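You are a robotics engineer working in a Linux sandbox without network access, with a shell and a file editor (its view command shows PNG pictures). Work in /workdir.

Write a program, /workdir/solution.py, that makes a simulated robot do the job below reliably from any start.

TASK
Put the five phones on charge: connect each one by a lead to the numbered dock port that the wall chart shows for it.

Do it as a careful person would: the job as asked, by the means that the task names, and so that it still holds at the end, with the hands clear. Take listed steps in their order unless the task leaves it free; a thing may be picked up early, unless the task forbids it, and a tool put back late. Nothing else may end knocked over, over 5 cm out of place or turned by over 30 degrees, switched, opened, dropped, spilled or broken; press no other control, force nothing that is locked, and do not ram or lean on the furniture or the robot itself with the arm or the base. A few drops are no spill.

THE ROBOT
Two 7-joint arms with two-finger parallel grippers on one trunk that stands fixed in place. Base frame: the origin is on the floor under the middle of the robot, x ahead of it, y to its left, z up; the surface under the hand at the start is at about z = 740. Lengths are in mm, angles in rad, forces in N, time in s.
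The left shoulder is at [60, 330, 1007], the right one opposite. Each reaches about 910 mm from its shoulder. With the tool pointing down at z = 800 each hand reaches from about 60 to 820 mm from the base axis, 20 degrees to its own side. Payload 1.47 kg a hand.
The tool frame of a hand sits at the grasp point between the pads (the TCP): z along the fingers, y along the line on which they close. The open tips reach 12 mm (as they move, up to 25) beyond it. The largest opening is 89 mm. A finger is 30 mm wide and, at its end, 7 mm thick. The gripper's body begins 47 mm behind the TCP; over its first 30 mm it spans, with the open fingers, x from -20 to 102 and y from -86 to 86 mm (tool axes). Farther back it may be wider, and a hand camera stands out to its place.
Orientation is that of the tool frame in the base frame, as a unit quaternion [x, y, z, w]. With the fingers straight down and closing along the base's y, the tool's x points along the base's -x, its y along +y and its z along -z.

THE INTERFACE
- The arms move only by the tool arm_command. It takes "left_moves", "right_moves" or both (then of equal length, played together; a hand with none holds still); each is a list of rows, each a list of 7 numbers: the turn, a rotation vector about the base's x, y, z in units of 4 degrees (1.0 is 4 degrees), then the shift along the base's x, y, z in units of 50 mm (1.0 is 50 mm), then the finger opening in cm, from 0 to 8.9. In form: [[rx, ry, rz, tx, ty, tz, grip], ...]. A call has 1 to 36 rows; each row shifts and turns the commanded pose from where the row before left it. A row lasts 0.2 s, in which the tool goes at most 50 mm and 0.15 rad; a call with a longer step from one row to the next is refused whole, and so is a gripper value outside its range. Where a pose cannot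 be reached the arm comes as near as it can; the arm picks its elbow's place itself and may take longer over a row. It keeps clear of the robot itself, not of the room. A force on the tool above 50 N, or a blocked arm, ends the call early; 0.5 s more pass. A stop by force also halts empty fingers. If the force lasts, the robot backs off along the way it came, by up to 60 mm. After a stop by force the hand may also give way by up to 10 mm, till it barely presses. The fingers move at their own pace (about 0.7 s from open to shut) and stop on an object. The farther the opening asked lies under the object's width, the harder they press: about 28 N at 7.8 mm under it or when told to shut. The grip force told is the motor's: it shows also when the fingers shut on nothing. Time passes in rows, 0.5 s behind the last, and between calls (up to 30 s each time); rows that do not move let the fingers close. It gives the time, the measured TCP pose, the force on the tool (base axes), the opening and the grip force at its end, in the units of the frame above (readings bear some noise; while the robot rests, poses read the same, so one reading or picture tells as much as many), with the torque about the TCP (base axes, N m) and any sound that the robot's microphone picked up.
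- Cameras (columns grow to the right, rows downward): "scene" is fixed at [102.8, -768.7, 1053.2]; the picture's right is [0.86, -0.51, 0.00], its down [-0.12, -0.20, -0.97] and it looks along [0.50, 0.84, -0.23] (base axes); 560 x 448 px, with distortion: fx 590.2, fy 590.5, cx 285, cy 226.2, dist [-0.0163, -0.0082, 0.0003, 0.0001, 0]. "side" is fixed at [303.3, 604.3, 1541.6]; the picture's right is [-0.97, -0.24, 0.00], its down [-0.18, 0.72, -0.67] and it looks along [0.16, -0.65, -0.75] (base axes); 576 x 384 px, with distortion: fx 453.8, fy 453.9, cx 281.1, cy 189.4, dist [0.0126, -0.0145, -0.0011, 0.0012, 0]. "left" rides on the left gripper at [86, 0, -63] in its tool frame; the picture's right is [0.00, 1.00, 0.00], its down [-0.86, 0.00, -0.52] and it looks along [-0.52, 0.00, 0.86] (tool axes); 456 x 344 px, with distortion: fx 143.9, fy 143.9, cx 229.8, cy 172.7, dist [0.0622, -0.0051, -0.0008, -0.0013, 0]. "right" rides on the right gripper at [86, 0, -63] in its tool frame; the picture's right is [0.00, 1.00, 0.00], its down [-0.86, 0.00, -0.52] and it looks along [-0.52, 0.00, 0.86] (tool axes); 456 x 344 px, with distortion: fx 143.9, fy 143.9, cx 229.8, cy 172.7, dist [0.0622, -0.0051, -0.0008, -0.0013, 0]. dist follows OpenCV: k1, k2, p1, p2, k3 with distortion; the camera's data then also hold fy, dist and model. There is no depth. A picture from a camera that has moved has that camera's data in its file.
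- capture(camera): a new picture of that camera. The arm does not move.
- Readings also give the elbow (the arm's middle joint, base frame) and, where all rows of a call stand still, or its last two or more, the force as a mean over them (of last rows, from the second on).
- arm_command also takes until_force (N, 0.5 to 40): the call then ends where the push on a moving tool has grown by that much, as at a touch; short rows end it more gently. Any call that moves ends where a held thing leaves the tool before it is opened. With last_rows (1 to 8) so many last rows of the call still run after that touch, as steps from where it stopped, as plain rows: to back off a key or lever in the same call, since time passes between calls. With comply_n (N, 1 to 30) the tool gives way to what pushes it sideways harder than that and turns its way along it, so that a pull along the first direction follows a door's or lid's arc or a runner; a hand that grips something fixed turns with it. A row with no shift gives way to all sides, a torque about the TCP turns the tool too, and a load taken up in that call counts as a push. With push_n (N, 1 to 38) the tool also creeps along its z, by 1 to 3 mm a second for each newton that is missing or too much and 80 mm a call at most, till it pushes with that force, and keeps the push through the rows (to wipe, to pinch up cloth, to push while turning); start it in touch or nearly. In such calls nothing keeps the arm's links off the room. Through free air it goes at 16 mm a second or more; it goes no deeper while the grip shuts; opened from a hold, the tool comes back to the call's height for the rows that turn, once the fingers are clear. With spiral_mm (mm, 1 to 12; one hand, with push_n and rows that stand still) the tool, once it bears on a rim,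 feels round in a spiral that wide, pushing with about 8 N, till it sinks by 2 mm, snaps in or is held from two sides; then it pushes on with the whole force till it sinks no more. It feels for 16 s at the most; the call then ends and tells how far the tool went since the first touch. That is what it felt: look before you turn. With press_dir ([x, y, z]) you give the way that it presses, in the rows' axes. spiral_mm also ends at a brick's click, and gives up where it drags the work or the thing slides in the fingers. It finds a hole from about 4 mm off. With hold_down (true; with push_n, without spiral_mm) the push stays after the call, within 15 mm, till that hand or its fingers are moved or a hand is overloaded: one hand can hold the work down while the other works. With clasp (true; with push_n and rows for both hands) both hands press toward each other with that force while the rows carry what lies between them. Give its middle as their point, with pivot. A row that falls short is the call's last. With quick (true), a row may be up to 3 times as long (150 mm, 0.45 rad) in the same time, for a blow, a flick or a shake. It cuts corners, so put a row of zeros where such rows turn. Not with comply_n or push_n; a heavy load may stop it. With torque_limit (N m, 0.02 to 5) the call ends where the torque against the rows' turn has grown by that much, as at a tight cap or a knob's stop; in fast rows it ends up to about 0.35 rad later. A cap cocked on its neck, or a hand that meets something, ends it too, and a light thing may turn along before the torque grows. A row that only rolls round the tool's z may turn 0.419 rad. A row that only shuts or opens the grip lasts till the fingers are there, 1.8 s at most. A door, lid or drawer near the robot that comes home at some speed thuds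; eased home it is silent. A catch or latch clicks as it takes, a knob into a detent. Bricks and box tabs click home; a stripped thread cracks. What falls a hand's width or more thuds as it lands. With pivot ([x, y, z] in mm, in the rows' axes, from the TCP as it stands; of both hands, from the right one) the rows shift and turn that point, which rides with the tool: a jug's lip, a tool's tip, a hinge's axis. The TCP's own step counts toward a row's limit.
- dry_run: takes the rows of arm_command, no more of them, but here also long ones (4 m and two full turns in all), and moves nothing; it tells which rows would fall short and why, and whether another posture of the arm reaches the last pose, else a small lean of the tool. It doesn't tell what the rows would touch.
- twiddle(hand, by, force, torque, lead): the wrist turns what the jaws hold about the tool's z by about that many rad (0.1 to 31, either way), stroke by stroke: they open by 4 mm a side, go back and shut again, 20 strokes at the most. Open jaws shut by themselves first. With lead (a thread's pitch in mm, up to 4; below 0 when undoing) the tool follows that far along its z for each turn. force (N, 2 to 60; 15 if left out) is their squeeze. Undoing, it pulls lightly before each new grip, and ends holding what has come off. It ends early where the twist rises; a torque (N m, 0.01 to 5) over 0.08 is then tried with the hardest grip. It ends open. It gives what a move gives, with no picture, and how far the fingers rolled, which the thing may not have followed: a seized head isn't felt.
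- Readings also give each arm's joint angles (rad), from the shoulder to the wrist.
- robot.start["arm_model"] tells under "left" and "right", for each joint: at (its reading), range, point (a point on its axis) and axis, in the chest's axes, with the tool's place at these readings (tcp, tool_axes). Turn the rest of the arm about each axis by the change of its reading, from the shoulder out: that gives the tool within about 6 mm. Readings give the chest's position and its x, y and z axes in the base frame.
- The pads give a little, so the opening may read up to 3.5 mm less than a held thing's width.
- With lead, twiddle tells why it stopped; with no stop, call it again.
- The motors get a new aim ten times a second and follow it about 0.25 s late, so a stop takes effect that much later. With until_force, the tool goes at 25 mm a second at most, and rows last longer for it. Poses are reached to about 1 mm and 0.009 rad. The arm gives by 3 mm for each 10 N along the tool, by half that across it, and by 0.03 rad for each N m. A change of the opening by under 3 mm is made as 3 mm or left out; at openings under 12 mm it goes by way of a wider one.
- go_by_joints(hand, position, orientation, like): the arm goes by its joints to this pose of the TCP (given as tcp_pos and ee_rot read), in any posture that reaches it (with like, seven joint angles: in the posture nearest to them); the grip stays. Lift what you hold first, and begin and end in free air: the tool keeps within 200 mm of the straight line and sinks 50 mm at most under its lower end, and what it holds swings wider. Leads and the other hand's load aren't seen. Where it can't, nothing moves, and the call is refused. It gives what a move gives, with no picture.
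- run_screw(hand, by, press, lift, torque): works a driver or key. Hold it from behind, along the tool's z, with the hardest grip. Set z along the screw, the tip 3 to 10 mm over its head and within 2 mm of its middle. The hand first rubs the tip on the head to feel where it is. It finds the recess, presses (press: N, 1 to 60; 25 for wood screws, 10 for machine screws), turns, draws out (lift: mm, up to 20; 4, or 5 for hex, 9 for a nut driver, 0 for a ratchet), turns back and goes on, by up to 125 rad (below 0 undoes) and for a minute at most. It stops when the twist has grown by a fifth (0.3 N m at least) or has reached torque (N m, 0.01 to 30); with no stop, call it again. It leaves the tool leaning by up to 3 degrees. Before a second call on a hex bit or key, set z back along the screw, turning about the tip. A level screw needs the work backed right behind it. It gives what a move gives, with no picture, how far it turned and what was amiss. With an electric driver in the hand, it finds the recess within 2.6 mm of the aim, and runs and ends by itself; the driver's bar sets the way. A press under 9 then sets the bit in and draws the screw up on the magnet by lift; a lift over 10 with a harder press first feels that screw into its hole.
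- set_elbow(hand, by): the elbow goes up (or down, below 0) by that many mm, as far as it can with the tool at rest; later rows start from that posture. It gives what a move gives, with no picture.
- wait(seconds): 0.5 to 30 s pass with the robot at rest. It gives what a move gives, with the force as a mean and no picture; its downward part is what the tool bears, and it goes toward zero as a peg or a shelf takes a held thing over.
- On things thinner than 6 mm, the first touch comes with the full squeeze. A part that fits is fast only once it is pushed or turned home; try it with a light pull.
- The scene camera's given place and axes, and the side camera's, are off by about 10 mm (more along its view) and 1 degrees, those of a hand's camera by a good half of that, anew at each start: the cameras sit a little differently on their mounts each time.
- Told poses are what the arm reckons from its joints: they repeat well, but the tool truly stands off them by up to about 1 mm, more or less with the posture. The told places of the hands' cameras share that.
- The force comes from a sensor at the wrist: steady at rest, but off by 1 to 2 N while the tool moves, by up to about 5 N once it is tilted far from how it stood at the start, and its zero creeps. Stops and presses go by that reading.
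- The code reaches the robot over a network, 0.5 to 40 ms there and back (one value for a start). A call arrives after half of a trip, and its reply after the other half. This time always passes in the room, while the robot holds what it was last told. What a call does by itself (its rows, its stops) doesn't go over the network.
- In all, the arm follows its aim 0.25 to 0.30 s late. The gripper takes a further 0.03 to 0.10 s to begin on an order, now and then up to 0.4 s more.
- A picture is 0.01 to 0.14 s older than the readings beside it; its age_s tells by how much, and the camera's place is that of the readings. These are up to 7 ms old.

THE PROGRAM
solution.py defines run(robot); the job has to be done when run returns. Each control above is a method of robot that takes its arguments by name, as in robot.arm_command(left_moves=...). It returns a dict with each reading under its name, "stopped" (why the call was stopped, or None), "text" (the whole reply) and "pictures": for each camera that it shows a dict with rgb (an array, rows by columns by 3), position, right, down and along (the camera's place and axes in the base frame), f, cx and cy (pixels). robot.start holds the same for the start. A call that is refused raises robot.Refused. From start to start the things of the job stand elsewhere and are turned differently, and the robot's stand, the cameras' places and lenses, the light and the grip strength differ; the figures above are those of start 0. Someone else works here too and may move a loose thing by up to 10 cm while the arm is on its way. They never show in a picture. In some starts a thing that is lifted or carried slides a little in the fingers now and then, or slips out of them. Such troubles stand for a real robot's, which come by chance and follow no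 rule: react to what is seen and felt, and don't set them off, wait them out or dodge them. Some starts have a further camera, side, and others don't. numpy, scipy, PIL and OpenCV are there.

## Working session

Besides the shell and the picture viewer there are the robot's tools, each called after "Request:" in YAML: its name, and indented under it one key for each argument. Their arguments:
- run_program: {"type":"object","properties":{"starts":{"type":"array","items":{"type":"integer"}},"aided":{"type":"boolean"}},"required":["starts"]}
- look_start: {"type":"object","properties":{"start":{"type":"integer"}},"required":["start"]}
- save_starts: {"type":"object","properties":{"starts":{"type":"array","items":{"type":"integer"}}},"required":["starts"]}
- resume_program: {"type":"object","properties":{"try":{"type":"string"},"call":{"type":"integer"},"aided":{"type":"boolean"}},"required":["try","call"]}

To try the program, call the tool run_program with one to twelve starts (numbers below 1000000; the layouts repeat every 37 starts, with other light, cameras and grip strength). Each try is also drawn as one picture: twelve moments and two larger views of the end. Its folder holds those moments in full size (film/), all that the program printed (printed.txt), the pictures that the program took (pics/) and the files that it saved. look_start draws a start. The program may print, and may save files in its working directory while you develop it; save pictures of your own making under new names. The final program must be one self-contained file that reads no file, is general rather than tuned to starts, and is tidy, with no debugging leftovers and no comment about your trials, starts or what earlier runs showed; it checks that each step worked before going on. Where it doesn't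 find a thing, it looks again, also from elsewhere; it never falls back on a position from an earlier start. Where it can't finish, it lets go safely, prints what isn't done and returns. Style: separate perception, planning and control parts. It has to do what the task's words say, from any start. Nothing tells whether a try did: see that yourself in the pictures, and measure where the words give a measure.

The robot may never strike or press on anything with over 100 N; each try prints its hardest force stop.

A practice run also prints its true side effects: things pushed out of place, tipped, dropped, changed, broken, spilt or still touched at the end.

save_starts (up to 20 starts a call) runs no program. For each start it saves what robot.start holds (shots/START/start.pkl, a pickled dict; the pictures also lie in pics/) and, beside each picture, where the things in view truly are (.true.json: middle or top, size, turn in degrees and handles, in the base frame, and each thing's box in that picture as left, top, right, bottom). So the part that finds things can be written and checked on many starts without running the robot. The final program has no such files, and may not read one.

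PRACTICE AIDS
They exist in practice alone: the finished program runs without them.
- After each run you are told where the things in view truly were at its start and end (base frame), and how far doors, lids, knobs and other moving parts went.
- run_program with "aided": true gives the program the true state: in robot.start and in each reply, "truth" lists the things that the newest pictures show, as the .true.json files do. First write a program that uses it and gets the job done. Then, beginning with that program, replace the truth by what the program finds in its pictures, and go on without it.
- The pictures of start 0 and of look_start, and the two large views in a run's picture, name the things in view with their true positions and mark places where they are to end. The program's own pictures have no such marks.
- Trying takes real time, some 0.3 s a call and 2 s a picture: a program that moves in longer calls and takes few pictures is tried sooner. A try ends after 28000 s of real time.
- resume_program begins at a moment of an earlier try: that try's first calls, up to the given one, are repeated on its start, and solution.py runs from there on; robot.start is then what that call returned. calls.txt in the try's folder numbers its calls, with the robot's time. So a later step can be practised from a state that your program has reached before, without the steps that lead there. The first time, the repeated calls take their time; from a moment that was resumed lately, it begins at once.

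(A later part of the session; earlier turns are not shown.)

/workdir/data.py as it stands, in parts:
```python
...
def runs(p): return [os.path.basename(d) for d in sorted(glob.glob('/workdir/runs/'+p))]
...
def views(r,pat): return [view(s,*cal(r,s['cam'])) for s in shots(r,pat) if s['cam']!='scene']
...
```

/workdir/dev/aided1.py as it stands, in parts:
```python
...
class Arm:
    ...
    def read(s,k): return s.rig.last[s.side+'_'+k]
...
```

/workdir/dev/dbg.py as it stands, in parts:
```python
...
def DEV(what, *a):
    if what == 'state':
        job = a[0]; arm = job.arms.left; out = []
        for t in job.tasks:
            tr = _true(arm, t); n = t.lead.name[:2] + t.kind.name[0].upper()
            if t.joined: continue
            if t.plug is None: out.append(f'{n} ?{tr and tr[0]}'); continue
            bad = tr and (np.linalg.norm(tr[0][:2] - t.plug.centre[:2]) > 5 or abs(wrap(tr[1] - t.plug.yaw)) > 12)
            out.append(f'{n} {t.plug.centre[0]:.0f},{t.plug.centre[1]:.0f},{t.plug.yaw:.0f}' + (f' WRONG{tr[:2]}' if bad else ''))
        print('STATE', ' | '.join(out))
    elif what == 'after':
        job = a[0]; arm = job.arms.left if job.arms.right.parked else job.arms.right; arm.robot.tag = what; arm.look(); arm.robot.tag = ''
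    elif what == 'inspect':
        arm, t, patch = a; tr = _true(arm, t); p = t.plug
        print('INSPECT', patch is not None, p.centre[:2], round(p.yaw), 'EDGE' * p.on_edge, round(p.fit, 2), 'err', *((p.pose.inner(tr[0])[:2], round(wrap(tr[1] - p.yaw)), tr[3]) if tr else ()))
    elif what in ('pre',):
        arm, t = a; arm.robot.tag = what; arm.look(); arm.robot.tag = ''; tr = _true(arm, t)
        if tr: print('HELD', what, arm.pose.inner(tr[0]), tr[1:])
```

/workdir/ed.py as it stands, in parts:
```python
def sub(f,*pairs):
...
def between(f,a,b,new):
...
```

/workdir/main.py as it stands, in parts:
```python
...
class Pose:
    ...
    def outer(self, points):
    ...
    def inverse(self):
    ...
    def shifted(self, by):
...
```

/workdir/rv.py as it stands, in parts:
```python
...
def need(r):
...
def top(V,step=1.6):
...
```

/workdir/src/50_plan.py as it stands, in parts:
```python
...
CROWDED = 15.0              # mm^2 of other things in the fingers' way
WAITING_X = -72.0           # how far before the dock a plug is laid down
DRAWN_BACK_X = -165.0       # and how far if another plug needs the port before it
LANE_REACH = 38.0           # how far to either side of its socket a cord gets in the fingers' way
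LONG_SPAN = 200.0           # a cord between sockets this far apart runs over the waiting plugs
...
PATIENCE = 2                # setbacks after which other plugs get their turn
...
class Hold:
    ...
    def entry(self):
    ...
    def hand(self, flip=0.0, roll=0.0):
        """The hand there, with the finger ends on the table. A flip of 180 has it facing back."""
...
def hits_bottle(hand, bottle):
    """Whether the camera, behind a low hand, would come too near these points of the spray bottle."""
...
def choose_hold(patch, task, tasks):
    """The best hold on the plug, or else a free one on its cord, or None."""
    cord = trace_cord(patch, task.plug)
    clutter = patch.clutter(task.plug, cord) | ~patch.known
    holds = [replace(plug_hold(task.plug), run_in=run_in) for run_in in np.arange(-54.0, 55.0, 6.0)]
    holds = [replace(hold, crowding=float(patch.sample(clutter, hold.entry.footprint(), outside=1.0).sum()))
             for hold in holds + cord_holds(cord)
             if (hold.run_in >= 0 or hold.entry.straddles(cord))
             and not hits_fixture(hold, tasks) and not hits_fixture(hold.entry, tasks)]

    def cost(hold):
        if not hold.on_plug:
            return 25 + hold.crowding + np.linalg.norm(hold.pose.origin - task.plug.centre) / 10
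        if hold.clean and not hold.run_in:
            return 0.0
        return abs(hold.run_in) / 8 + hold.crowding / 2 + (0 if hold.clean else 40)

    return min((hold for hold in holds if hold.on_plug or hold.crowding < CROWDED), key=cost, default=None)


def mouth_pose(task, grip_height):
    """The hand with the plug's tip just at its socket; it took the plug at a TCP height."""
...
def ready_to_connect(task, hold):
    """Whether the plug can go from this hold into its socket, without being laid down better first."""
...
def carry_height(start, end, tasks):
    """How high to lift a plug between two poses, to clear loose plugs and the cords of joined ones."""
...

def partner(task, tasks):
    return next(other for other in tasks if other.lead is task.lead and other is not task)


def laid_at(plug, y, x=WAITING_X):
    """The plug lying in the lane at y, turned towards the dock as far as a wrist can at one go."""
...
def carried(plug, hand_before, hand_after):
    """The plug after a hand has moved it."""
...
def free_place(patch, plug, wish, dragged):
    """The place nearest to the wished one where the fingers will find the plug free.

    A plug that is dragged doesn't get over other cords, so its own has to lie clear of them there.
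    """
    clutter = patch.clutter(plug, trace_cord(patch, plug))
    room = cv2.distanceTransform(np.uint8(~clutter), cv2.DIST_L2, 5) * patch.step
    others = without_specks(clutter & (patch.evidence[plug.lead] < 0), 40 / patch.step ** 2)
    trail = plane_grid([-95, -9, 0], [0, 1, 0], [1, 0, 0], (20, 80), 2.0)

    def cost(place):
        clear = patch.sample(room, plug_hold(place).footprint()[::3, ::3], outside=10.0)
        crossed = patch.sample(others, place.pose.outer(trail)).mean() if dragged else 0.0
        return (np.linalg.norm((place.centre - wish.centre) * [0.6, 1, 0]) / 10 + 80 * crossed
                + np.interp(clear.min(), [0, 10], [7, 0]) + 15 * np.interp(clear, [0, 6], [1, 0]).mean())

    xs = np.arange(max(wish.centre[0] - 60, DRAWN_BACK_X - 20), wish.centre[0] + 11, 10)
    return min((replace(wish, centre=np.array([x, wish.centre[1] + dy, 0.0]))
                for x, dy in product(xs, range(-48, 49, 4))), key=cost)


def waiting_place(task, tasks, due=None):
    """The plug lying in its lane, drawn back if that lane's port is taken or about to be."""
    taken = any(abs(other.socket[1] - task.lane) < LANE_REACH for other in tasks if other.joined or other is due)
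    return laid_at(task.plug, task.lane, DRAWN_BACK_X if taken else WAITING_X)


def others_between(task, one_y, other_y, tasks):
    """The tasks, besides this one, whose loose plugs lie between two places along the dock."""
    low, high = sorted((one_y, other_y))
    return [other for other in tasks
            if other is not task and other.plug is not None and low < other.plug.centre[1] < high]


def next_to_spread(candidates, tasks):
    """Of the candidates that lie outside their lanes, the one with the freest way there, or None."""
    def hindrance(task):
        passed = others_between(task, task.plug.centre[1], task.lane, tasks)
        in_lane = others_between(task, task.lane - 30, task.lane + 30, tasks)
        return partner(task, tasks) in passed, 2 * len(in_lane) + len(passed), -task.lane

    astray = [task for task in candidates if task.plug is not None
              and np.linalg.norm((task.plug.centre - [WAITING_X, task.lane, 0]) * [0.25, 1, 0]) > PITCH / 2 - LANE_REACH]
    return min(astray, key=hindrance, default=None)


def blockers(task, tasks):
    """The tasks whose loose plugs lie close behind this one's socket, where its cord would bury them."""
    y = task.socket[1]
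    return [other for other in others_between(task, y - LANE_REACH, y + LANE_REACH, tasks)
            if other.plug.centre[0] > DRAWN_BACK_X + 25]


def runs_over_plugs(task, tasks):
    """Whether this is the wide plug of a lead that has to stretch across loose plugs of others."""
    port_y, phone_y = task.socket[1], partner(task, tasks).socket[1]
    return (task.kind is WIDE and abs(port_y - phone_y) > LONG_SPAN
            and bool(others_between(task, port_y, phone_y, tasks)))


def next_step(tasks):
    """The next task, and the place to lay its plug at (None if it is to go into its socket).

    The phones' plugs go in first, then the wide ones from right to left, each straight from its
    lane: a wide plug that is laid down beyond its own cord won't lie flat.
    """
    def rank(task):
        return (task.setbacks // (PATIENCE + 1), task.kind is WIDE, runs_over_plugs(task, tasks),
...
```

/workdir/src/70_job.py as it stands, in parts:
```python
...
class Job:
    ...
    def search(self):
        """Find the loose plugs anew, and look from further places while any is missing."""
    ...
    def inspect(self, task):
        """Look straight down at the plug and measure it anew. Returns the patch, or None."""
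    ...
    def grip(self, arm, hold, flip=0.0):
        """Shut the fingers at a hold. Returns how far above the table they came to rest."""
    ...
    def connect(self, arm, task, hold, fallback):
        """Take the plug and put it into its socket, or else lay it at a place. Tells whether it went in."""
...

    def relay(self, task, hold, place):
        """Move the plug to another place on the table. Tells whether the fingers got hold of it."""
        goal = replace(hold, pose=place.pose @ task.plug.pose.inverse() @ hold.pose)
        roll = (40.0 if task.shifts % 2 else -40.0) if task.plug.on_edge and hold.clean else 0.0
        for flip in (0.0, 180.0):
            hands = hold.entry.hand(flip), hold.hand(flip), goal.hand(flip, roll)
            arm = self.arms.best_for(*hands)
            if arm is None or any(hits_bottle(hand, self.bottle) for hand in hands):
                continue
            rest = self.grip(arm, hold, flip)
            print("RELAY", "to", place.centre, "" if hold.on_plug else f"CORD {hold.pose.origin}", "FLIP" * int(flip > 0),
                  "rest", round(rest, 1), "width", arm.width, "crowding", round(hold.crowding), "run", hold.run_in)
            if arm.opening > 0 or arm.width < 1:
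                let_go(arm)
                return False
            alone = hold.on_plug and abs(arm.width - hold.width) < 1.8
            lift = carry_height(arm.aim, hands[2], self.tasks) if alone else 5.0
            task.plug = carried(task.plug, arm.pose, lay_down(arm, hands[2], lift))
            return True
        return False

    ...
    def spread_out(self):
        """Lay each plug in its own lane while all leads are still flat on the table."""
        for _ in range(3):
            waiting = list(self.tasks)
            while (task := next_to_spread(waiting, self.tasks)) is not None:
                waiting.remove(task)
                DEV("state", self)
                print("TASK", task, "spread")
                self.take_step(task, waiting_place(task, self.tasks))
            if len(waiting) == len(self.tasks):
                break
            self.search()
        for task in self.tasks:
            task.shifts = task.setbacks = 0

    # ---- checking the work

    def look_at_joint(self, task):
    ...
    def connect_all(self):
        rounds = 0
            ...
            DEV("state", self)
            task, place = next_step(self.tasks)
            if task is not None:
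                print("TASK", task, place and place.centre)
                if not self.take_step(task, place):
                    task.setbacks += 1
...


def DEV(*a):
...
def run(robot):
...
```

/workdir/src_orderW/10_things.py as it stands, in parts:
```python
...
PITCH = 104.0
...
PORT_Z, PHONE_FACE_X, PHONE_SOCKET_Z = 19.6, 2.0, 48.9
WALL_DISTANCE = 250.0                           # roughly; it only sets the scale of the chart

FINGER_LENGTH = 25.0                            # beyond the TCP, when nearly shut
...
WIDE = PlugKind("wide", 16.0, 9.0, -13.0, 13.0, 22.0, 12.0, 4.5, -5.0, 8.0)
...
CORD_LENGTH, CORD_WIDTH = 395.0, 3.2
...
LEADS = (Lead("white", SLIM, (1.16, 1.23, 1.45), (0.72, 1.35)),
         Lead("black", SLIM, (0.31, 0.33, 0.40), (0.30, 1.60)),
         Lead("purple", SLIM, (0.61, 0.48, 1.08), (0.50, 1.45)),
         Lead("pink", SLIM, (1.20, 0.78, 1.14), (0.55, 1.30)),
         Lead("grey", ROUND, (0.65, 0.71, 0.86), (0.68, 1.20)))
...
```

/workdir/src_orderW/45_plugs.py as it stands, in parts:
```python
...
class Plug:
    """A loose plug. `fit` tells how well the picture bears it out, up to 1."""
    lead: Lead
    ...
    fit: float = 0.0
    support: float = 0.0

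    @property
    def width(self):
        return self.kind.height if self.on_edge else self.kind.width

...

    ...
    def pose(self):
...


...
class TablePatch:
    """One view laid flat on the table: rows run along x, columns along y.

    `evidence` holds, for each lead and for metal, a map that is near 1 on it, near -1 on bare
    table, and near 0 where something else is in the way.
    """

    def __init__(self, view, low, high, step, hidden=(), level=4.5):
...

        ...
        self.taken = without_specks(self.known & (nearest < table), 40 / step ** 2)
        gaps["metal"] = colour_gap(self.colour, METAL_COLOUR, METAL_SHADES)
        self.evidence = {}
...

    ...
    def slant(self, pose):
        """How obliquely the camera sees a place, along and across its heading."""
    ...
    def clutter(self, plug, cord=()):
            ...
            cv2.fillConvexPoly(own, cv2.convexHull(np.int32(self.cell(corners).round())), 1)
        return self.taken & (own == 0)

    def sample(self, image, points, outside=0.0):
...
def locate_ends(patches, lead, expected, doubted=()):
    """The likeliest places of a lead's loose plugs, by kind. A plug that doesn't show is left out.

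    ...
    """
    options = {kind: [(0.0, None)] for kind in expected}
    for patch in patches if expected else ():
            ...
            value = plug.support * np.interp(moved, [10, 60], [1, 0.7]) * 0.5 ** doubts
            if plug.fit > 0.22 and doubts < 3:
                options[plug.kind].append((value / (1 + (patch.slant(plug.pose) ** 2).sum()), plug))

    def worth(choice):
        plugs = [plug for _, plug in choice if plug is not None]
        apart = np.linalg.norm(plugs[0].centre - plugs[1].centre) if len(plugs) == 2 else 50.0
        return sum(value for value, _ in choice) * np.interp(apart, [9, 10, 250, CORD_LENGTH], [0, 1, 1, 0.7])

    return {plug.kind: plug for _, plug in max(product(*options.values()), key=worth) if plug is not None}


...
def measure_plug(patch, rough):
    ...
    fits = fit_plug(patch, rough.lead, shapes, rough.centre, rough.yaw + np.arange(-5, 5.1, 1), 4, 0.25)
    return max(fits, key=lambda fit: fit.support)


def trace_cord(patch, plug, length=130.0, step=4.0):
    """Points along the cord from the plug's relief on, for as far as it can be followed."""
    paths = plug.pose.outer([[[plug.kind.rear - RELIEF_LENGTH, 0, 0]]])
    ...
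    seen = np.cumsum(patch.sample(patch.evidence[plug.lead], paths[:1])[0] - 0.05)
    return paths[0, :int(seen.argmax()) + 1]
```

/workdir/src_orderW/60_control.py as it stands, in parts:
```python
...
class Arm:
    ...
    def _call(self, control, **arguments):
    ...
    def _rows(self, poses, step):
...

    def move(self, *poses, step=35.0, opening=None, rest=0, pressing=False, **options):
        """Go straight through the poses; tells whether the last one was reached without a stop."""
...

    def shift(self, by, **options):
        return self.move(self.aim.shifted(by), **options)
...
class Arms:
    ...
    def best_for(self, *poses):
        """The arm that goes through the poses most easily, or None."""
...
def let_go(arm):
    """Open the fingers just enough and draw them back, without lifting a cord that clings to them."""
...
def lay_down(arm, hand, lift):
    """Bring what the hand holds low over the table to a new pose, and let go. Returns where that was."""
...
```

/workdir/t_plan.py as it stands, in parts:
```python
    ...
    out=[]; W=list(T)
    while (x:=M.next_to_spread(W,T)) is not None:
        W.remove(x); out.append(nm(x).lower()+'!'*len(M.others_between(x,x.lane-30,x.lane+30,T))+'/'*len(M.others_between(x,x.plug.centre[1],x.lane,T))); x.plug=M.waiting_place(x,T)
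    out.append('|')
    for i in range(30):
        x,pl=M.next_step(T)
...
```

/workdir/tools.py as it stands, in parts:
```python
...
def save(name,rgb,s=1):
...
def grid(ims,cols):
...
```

View /workdir/tmp/a.png

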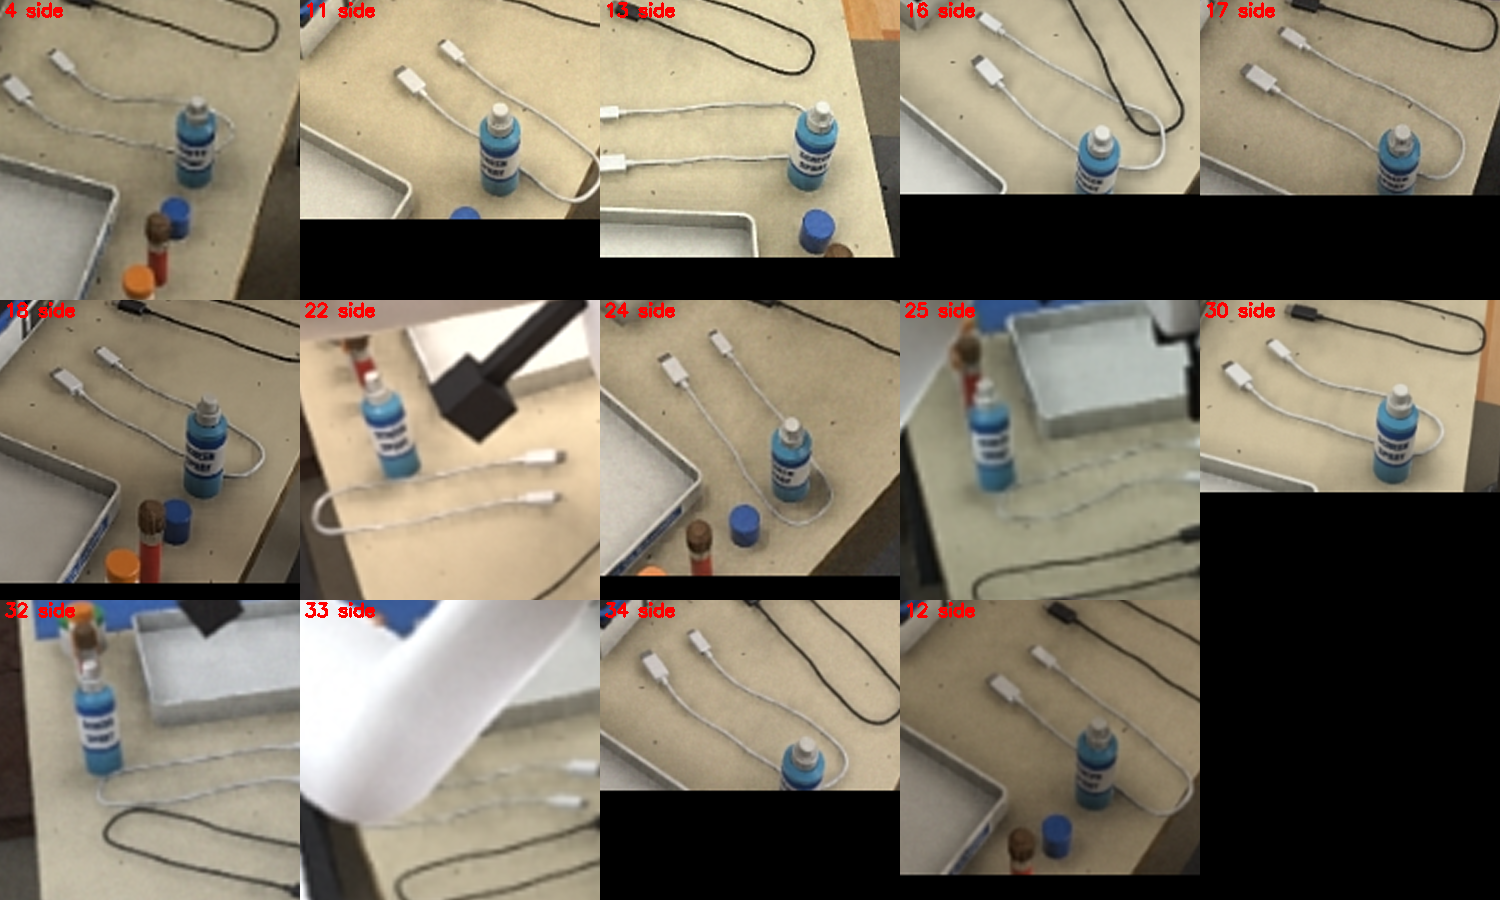

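```bash
cd /workdir && cat > e1.py <<'EOF'
from ed import *
# ---- perception
sub('45_plugs.py', '''    """A loose plug. `fit` tells how well the picture bears it out, up to 1."""''',
'''    """A loose plug. `fit` tells how well the picture bears it out, up to 1; `under`, which leads lie on it."""''',
'''    support: float = 0.0

''', '''    support: float = 0.0
    under: frozenset = frozenset()

''',
'''        gaps["metal"] = colour_gap''', '''        self.plain = {lead: cv2.morphologyEx(np.uint8(self.taken & (gap == nearest) & (gap < 0.7 * table)),
                                             cv2.MORPH_OPEN, np.ones((round(1.6 / step),) * 2))
                      for lead, gap in gaps.items()}
        gaps["metal"] = colour_gap''',
'''    table, and near 0 where something else is in the way.
''', '''    table, and near 0 where something else is in the way. `plain` marks where a lead is beyond doubt.
''',
'''        return self.taken & (own == 0)
''', '''        found = self.taken & (own == 0)
        for lead in set(LEADS) - {plug.lead}:
            parts, count = ndimage.label(self.plain[lead])
            found |= (parts > 0) & (np.bincount(parts[own == 0], minlength=count + 1)[parts] > 40 / self.step ** 2)
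        return found

    def leads_on(self, line):
        """The leads that are seen on a line through these points."""
        steps = np.r_[0, np.cumsum(np.linalg.norm(np.diff(line, axis=0), axis=1))]
        points = np.transpose([np.interp(np.arange(0, steps[-1] + 0.5, 0.5), steps, column) for column in line.T])
        return frozenset(lead for lead in LEADS if self.sample(self.plain[lead], points[None]).sum() > 3)
''',
'''            if plug.fit > 0.22 and doubts < 3:
                options[plug.kind].append((value / (1 + (patch.slant(plug.pose) ** 2).sum()), plug))
''', '''            if plug.fit > 0.22 and doubts < 3 and plug.centre[0] > -TABLE_DEPTH:
                options[plug.kind].append((value / (1 + (patch.slant(plug.pose) ** 2).sum()), plug, patch))
''',
"options = {kind: [(0.0, None)] for kind in expected}", "options = {kind: [(0.0, None, None)] for kind in expected}",
"plugs = [plug for _, plug in choice if plug is not None]", "plugs = [plug for _, plug, _ in choice if plug is not None]",
"sum(value for value, _ in choice)", "sum(value for value, _, _ in choice)",
'''    return {plug.kind: plug for _, plug in max(product(*options.values()), key=worth) if plug is not None}
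''', '''    return {plug.kind: replace(plug, under=leads_over(patch, plug))
            for _, plug, patch in max(product(*options.values()), key=worth) if plug is not None}
''',
'''    return max(fits, key=lambda fit: fit.support)
''', '''    return replace(max(fits, key=lambda fit: fit.support), under=rough.under)
''',
'''    return paths[0, :int(seen.argmax()) + 1]
''', '''    return paths[0, :int(seen.argmax()) + 1 + beyond]


def leads_over(patch, plug):
    """The other leads that lie on top of this plug, or of its half of the cord."""
    cord = trace_cord(patch, plug, CORD_LENGTH / 2, beyond=1)
    return patch.leads_on(np.r_[plug.pose.outer([[plug.kind.front - 2, 0, 0]]), cord]) - {plug.lead}
''',
'''def trace_cord(patch, plug, length=130.0, step=4.0):
    """Points along the cord from the plug's relief on, for as far as it can be followed."""''',
'''def trace_cord(patch, plug, length=130.0, step=4.0, beyond=0):
    """Points along the cord from the plug's relief on, as far as it is seen and some steps beyond."""''')
sub('10_things.py', "WALL_DISTANCE = 250.0 ", "TABLE_DEPTH = 270.0                             # before the dock, at the least\nWALL_DISTANCE = 250.0 ")

# ---- planning
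sub('50_plan.py', "DRAWN_BACK_X = -165.0 ", "DRAWN_BACK_X = -125.0 ", "max(wish.centre[0] - 60, DRAWN_BACK_X - 20)", "max(wish.centre[0] - 60, DRAWN_BACK_X - 40)",
"    return min((hold for hold in holds if hold.on_plug or hold.crowding < CROWDED), key=cost, default=None)",
"    safe = [hold for hold in holds if hold.on_plug or hold.crowding < CROWDED]\n    return min(safe if task.setbacks <= PATIENCE else holds, key=cost, default=None)")
between('50_plan.py', 'def waiting_place', None, '''def others_between(task, one_y, other_y, tasks):
    """The tasks, besides this one, whose loose plugs lie between two places along the dock."""
    low, high = sorted((one_y, other_y))
    return [other for other in tasks
            if other is not task and other.plug is not None and low < other.plug.centre[1] < high]


def span(task, tasks):
    """From where to where along the dock the lead will run."""
    return sorted((task.socket[1], partner(task, tasks).socket[1]))


def runs_over_plugs(task, tasks):
    """Whether this is the wide plug of a lead that has to stretch across loose plugs of others."""
    low, high = span(task, tasks)
    return task.kind is WIDE and high - low > LONG_SPAN and bool(others_between(task, low, high, tasks))


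def blockers(task, tasks):
    """The tasks whose loose plugs lie close behind this one's socket, where its cord would bury them."""
    y = task.socket[1]
    return [other for other in others_between(task, y - LANE_REACH, y + LANE_REACH, tasks)
            if other.plug.centre[0] > (WAITING_X + DRAWN_BACK_X) / 2]


def waiting_place(task, tasks, due=None):
    """The plug lying in its lane, drawn back if another plug gets that lane's port first."""
    taken = any(abs(other.socket[1] - task.lane) < LANE_REACH for other in tasks if other.joined or other is due)
    return laid_at(task.plug, task.lane, DRAWN_BACK_X if taken or runs_over_plugs(task, tasks) else WAITING_X)


def next_to_spread(tasks):
    """Of the plugs that lie outside their lanes, the one to move next, or None.

    None should overtake a plug that has to go further, and a lead that lies on top goes first.
    """
    def passed(task):
        return others_between(task, task.plug.centre[1],
                              task.lane + np.copysign(30, task.lane - task.plug.centre[1]), tasks)

    def overtaken(task):
        return [other for other in passed(task) if (other.lane - task.lane) * (task.lane - task.plug.centre[1]) > 0]

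    def hindrance(task):
        return (bool(overtaken(task)), task.setbacks, bool(task.plug.under),
                len(others_between(task, task.lane - 30, task.lane + 30, tasks)), -task.lane)

    def astray(task):
        off = (task.plug.centre - waiting_place(task, tasks).centre) * [0.25, 1, 0]
        return np.linalg.norm(off) > PITCH / 2 - LANE_REACH

    return min((task for task in tasks if task.plug is not None and task.shifts + task.setbacks <= PATIENCE + 1
                and astray(task) and partner(task, tasks) not in overtaken(task)), key=hindrance, default=None)


def next_step(tasks):
    """The next task, and the place to lay its plug at (None if it is to go into its socket).

    The wide plugs go in from right to left, each straight from its lane: one that is laid down
    beyond its own cord won't lie flat. The phones that a lead runs past get their plugs before.
    """
    def trouble(task):
        return max(end.setbacks for end in (task, partner(task, tasks)) if not end.joined) // (PATIENCE + 1)

    def rank(task):
        return trouble(task), task.kind is not WIDE, runs_over_plugs(task, tasks), task.lane

    def step_towards(due):
        low, high = span(due, tasks)
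        for task in loose:
            if due.kind is WIDE and task.kind is not WIDE and low <= task.lane <= high and trouble(task) <= trouble(due):
                return step_towards(task)
        for task in sorted(blockers(due, tasks), key=rank):
            if task.kind is due.kind and rank(task)[:3] <= rank(due)[:3] and not blockers(task, tasks):
                return step_towards(task)
            if max(task.shifts, task.setbacks) <= PATIENCE:
                return task, waiting_place(task, tasks, due)
        return due, None

    loose = sorted((task for task in tasks if task.plug is not None), key=rank)
    return step_towards(loose[0]) if loose else (None, None)
''')

# ---- control
between('60_control.py', '    def move(self', '    def shift(', '''    def move(self, *poses, step=35.0, opening=None, rest=0, pressing=False, mend=True, **options):
        """Go straight through the poses; tells whether the last one was reached without a stop."""
        if opening is not None:
            self.opening = float(np.clip(opening, 0, 89))
        rows = self._rows(poses, step) + [[0.0] * 6 + [self.opening / 10]] * rest
        for first in range(0, len(rows), self.MAX_ROWS):
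            self._call(self.robot.arm_command, **{f"{self.side}_moves": rows[first:first + self.MAX_ROWS]}, **options)
            if self.reply["stopped"] or "out of reach" in self.reply["text"]:
                self.aim = self.pose
                return False
        if poses:
            self.aim = poses[-1]
        if not pressing:
            goal, error = self.aim, self.pose.origin - self.aim.origin
            if np.linalg.norm(error) > 4.0:
                self.aim = self.pose
                return mend and self.move(goal, step=step, rest=rest, mend=False, **options)
            self.aim = goal.shifted(0.25 * error)
        return True

''')

# ---- job
between('70_job.py', '    def relay(', '    # ---- checking the work', '''    def relay(self, task, hold, place, slide):
        """Move the plug to another place on the table. Tells whether it was lifted there, and alone.

        One that slides pushes the cords in its way along, and so doesn't get wound round them.
        """
        goal = replace(hold, pose=place.pose @ task.plug.pose.inverse() @ hold.pose)
        roll = (40.0 if task.shifts % 2 else -40.0) if task.plug.on_edge and hold.clean else 0.0
        for flip in (0.0, 180.0):
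            hands = hold.entry.hand(flip), hold.hand(flip), goal.hand(flip, roll)
            arm = self.arms.best_for(*hands)
            if arm is None or any(hits_bottle(hand, self.bottle) for hand in hands):
                continue
            rest = self.grip(arm, hold, flip)
            print("RELAY", "to", place.centre, "" if hold.on_plug else f"CORD {hold.pose.origin}", "FLIP" * int(flip > 0), "SLIDE" * slide,
                  "rest", round(rest, 1), "width", arm.width, "crowding", round(hold.crowding), "run", hold.run_in)
            if arm.opening > 0 or arm.width < 1:
                let_go(arm)
                return False
            lifted = hold.on_plug and abs(arm.width - hold.width) < 1.8 and not slide
            lift = carry_height(arm.aim, hands[2], self.tasks) if lifted else 0.0
            task.plug = carried(task.plug, arm.pose, lay_down(arm, hands[2], lift))
            task.shifts += lifted
            return lifted
        return False

    def take_step(self, task, place):
        """Connect the plug, or lay it at a place. Tells whether all went as planned."""
        expected = task.plug
        patch = self.inspect(task)
        DEV("inspect", self.arms.left, task, patch)
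        if patch is None:
            self.doubted.append(expected.centre)
            return False
        plug, hold = task.plug, choose_hold(patch, task, self.tasks)
        if hold is None:
            return False
        x, y, _ = (place or waiting_place(task, self.tasks)).centre
        if not hold.clean:
            x, y = max(min(plug.centre[0] - 15, x), DRAWN_BACK_X), plug.centre[1] + np.clip(y - plug.centre[1], -40, 40)
        goal = free_place(patch, plug, laid_at(plug, y, x), dragged=not hold.clean)
        if place is None and ready_to_connect(task, hold) and not hits_bottle(hold.entry.hand(), self.bottle):
            arm = self.arms.best_for(hold.hand(), mouth_pose(task, FINGER_LENGTH))
            if arm is not None:
                return self.connect(arm, task, hold, goal)
        return self.relay(task, hold, goal, would_hook(patch, replace(plug, under=plug.under | expected.under), goal, self.tasks))

    def attempt(self, task, place):
        """Take a step, and look the table over if it didn't go as planned. Tells whether it did."""
        DEV("state", self)
        print("TASK", task, place and place.centre)
        done = self.take_step(task, place)
        if not done:
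            task.setbacks += 1
            self.search()
        return done

    def spread_out(self):
        """Lay each plug in its own lane while all leads are still flat on the table."""
        unchecked = False
        while (task := next_to_spread(self.tasks)) is not None or unchecked:
            if task is None:
                self.search()
            unchecked = task is not None and self.attempt(task, waiting_place(task, self.tasks))
        for task in self.tasks:
            task.shifts = task.setbacks = 0

''')
sub('70_job.py', '''            DEV("state", self)
            task, place = next_step(self.tasks)
            if task is not None:
                print("TASK", task, place and place.centre)
                if not self.take_step(task, place):
                    task.setbacks += 1
                    self.search()
''', '''            task, place = next_step(self.tasks)
            if task is not None:
                self.attempt(task, place)
''')
sub('50_plan.py', 'def partner(task', '''def would_hook(patch, plug, goal, tasks):
    """Whether lifting the plug to the goal would take it over a loose lead that lies on its cord."""
    loose = {task.lead for task in tasks if not (task.joined or partner(task, tasks).joined)}
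    return bool(patch.leads_on(np.array([plug.centre, goal.centre])) & plug.under & loose)


def partner(task''')
sub('/workdir/dev/dbg.py', "{t.plug.yaw:.0f}' + (", "{t.plug.yaw:.0f}' + ''.join('<' + l.name[:2] for l in t.plug.under) + (")
EOF
python e1.py && python mk.py dbg wrap && python - <<'EOF'
import re
s=open('/workdir/t_plan.py').read()
s=s.replace("while (x:=M.next_to_spread(W,T)) is not None:\n        W.remove(x); ","while (x:=M.next_to_spread(T)) is not None:\n        x.shifts+=1; ").replace("out.append('|')","out.append('|')\n    for x in T: x.shifts=0")
open('/workdir/t_plan.py','w').write(s)
EOF
python t_plan.py | sed -n '1,2p;11p;15p;22p;25,27p;32p;35p'
cat > t_under.py <<'EOF'
from rv import *
ims=[]
for r in [x for a in sys.argv[1:] for x in runs(a)]:
    need(r); V=views(r,'*survey')[:4]
    P=[M.TablePatch(v,(-280,v.hand.origin[1]-150),(0,v.hand.origin[1]+150),.8) for v in V]
    out=[]
    for l in M.LEADS:
        for p in M.locate_ends(P,l,{M.WIDE:None,l.phone_plug:None}).values():
            if p.under: out.append(l.name[:2]+p.kind.name[0].upper()+''.join('<'+u.name[:2] for u in p.under))
    print(r,*out)
    im=np.ascontiguousarray(top(V,1.0)[60:]); cv2.putText(im,r[4:]+' '+' '.join(out),(4,16),0,.5,(255,0,0),2); ims.append(im)
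save('a',grid(ims,2))
EOF
python t_under.py '016*' '011_start6[89]' '011_start71' '014_start[12]' '014_start32' '015_start22' '013_start3'
```

```text
0 20 whw whs blw bls puw pus piw pis grw grr | grR piS piW grW puS blS puW blW whS whW
1 20 whw whs blw bls puw pus piw pis grw grr | grR piS piW grW puS blS puW blW whS whW
10 20 whw whs/ blw bls puw pis grw grr pus!/ piw | grR piS piW grW puS blS puW blW whS whW
14 18 whw whs blw bls puw pus/ grw grr | grR piS piW grW puS blS puW blW whS whW
21 20 whw whs/ blw bls puw pus piw pis grw grr | grR piS piW grW puS blS puW blW whS whW
24 18 blw bls piw pus grw grr pis!/ puw | grR puS puW grW piS blS piW blW whS whW
25 18 blw bls puw pus piw pis grw grr | grR piS piW grW puS blS puW blW whS whW
26 18 whw whs puw pus/ blw bls piw pis/ | grR piS piW grW blS puS blW puW whS whW
31 20 whw whs blw bls puw pus/ piw pis grw grr | grR piS piW grW puS blS puW blW whS whW
34 20 whw whs blw bls puw pus/ piw pis grw grr | grR piS piW grW puS blS puW blW whS whW
016_start10 blW<wh blS<wh<gr puW<gr<bl puS<gr<bl grW<bl
016_start21 whS<bl puW<gr puS<pi<wh<gr<bl piW<pu
016_start24 whW<gr puW<gr puS<gr<bl piS<pu grW<bl
016_start26 blW<gr<pu blS<pu puW<gr puS<gr grW<bl grR<bl
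011_start68 puW<gr puS<gr<bl grW<bl
011_start69 puW<pi<gr puS<pi
011_start71 puW<gr puS<gr grW<bl
014_start1 puW<gr puS<gr<bl
014_start2 whS<gr puW<gr puS<pi<gr<bl
014_start32 whW<gr puW<pi<gr<bl puS<pi<gr<bl
015_start22 blW<pu blS<pu puW<gr puS<gr grW<bl grR<bl
013_start3 whS<gr<bl blW<gr puW<gr puS<gr grW<wh<bl grR<bl
```

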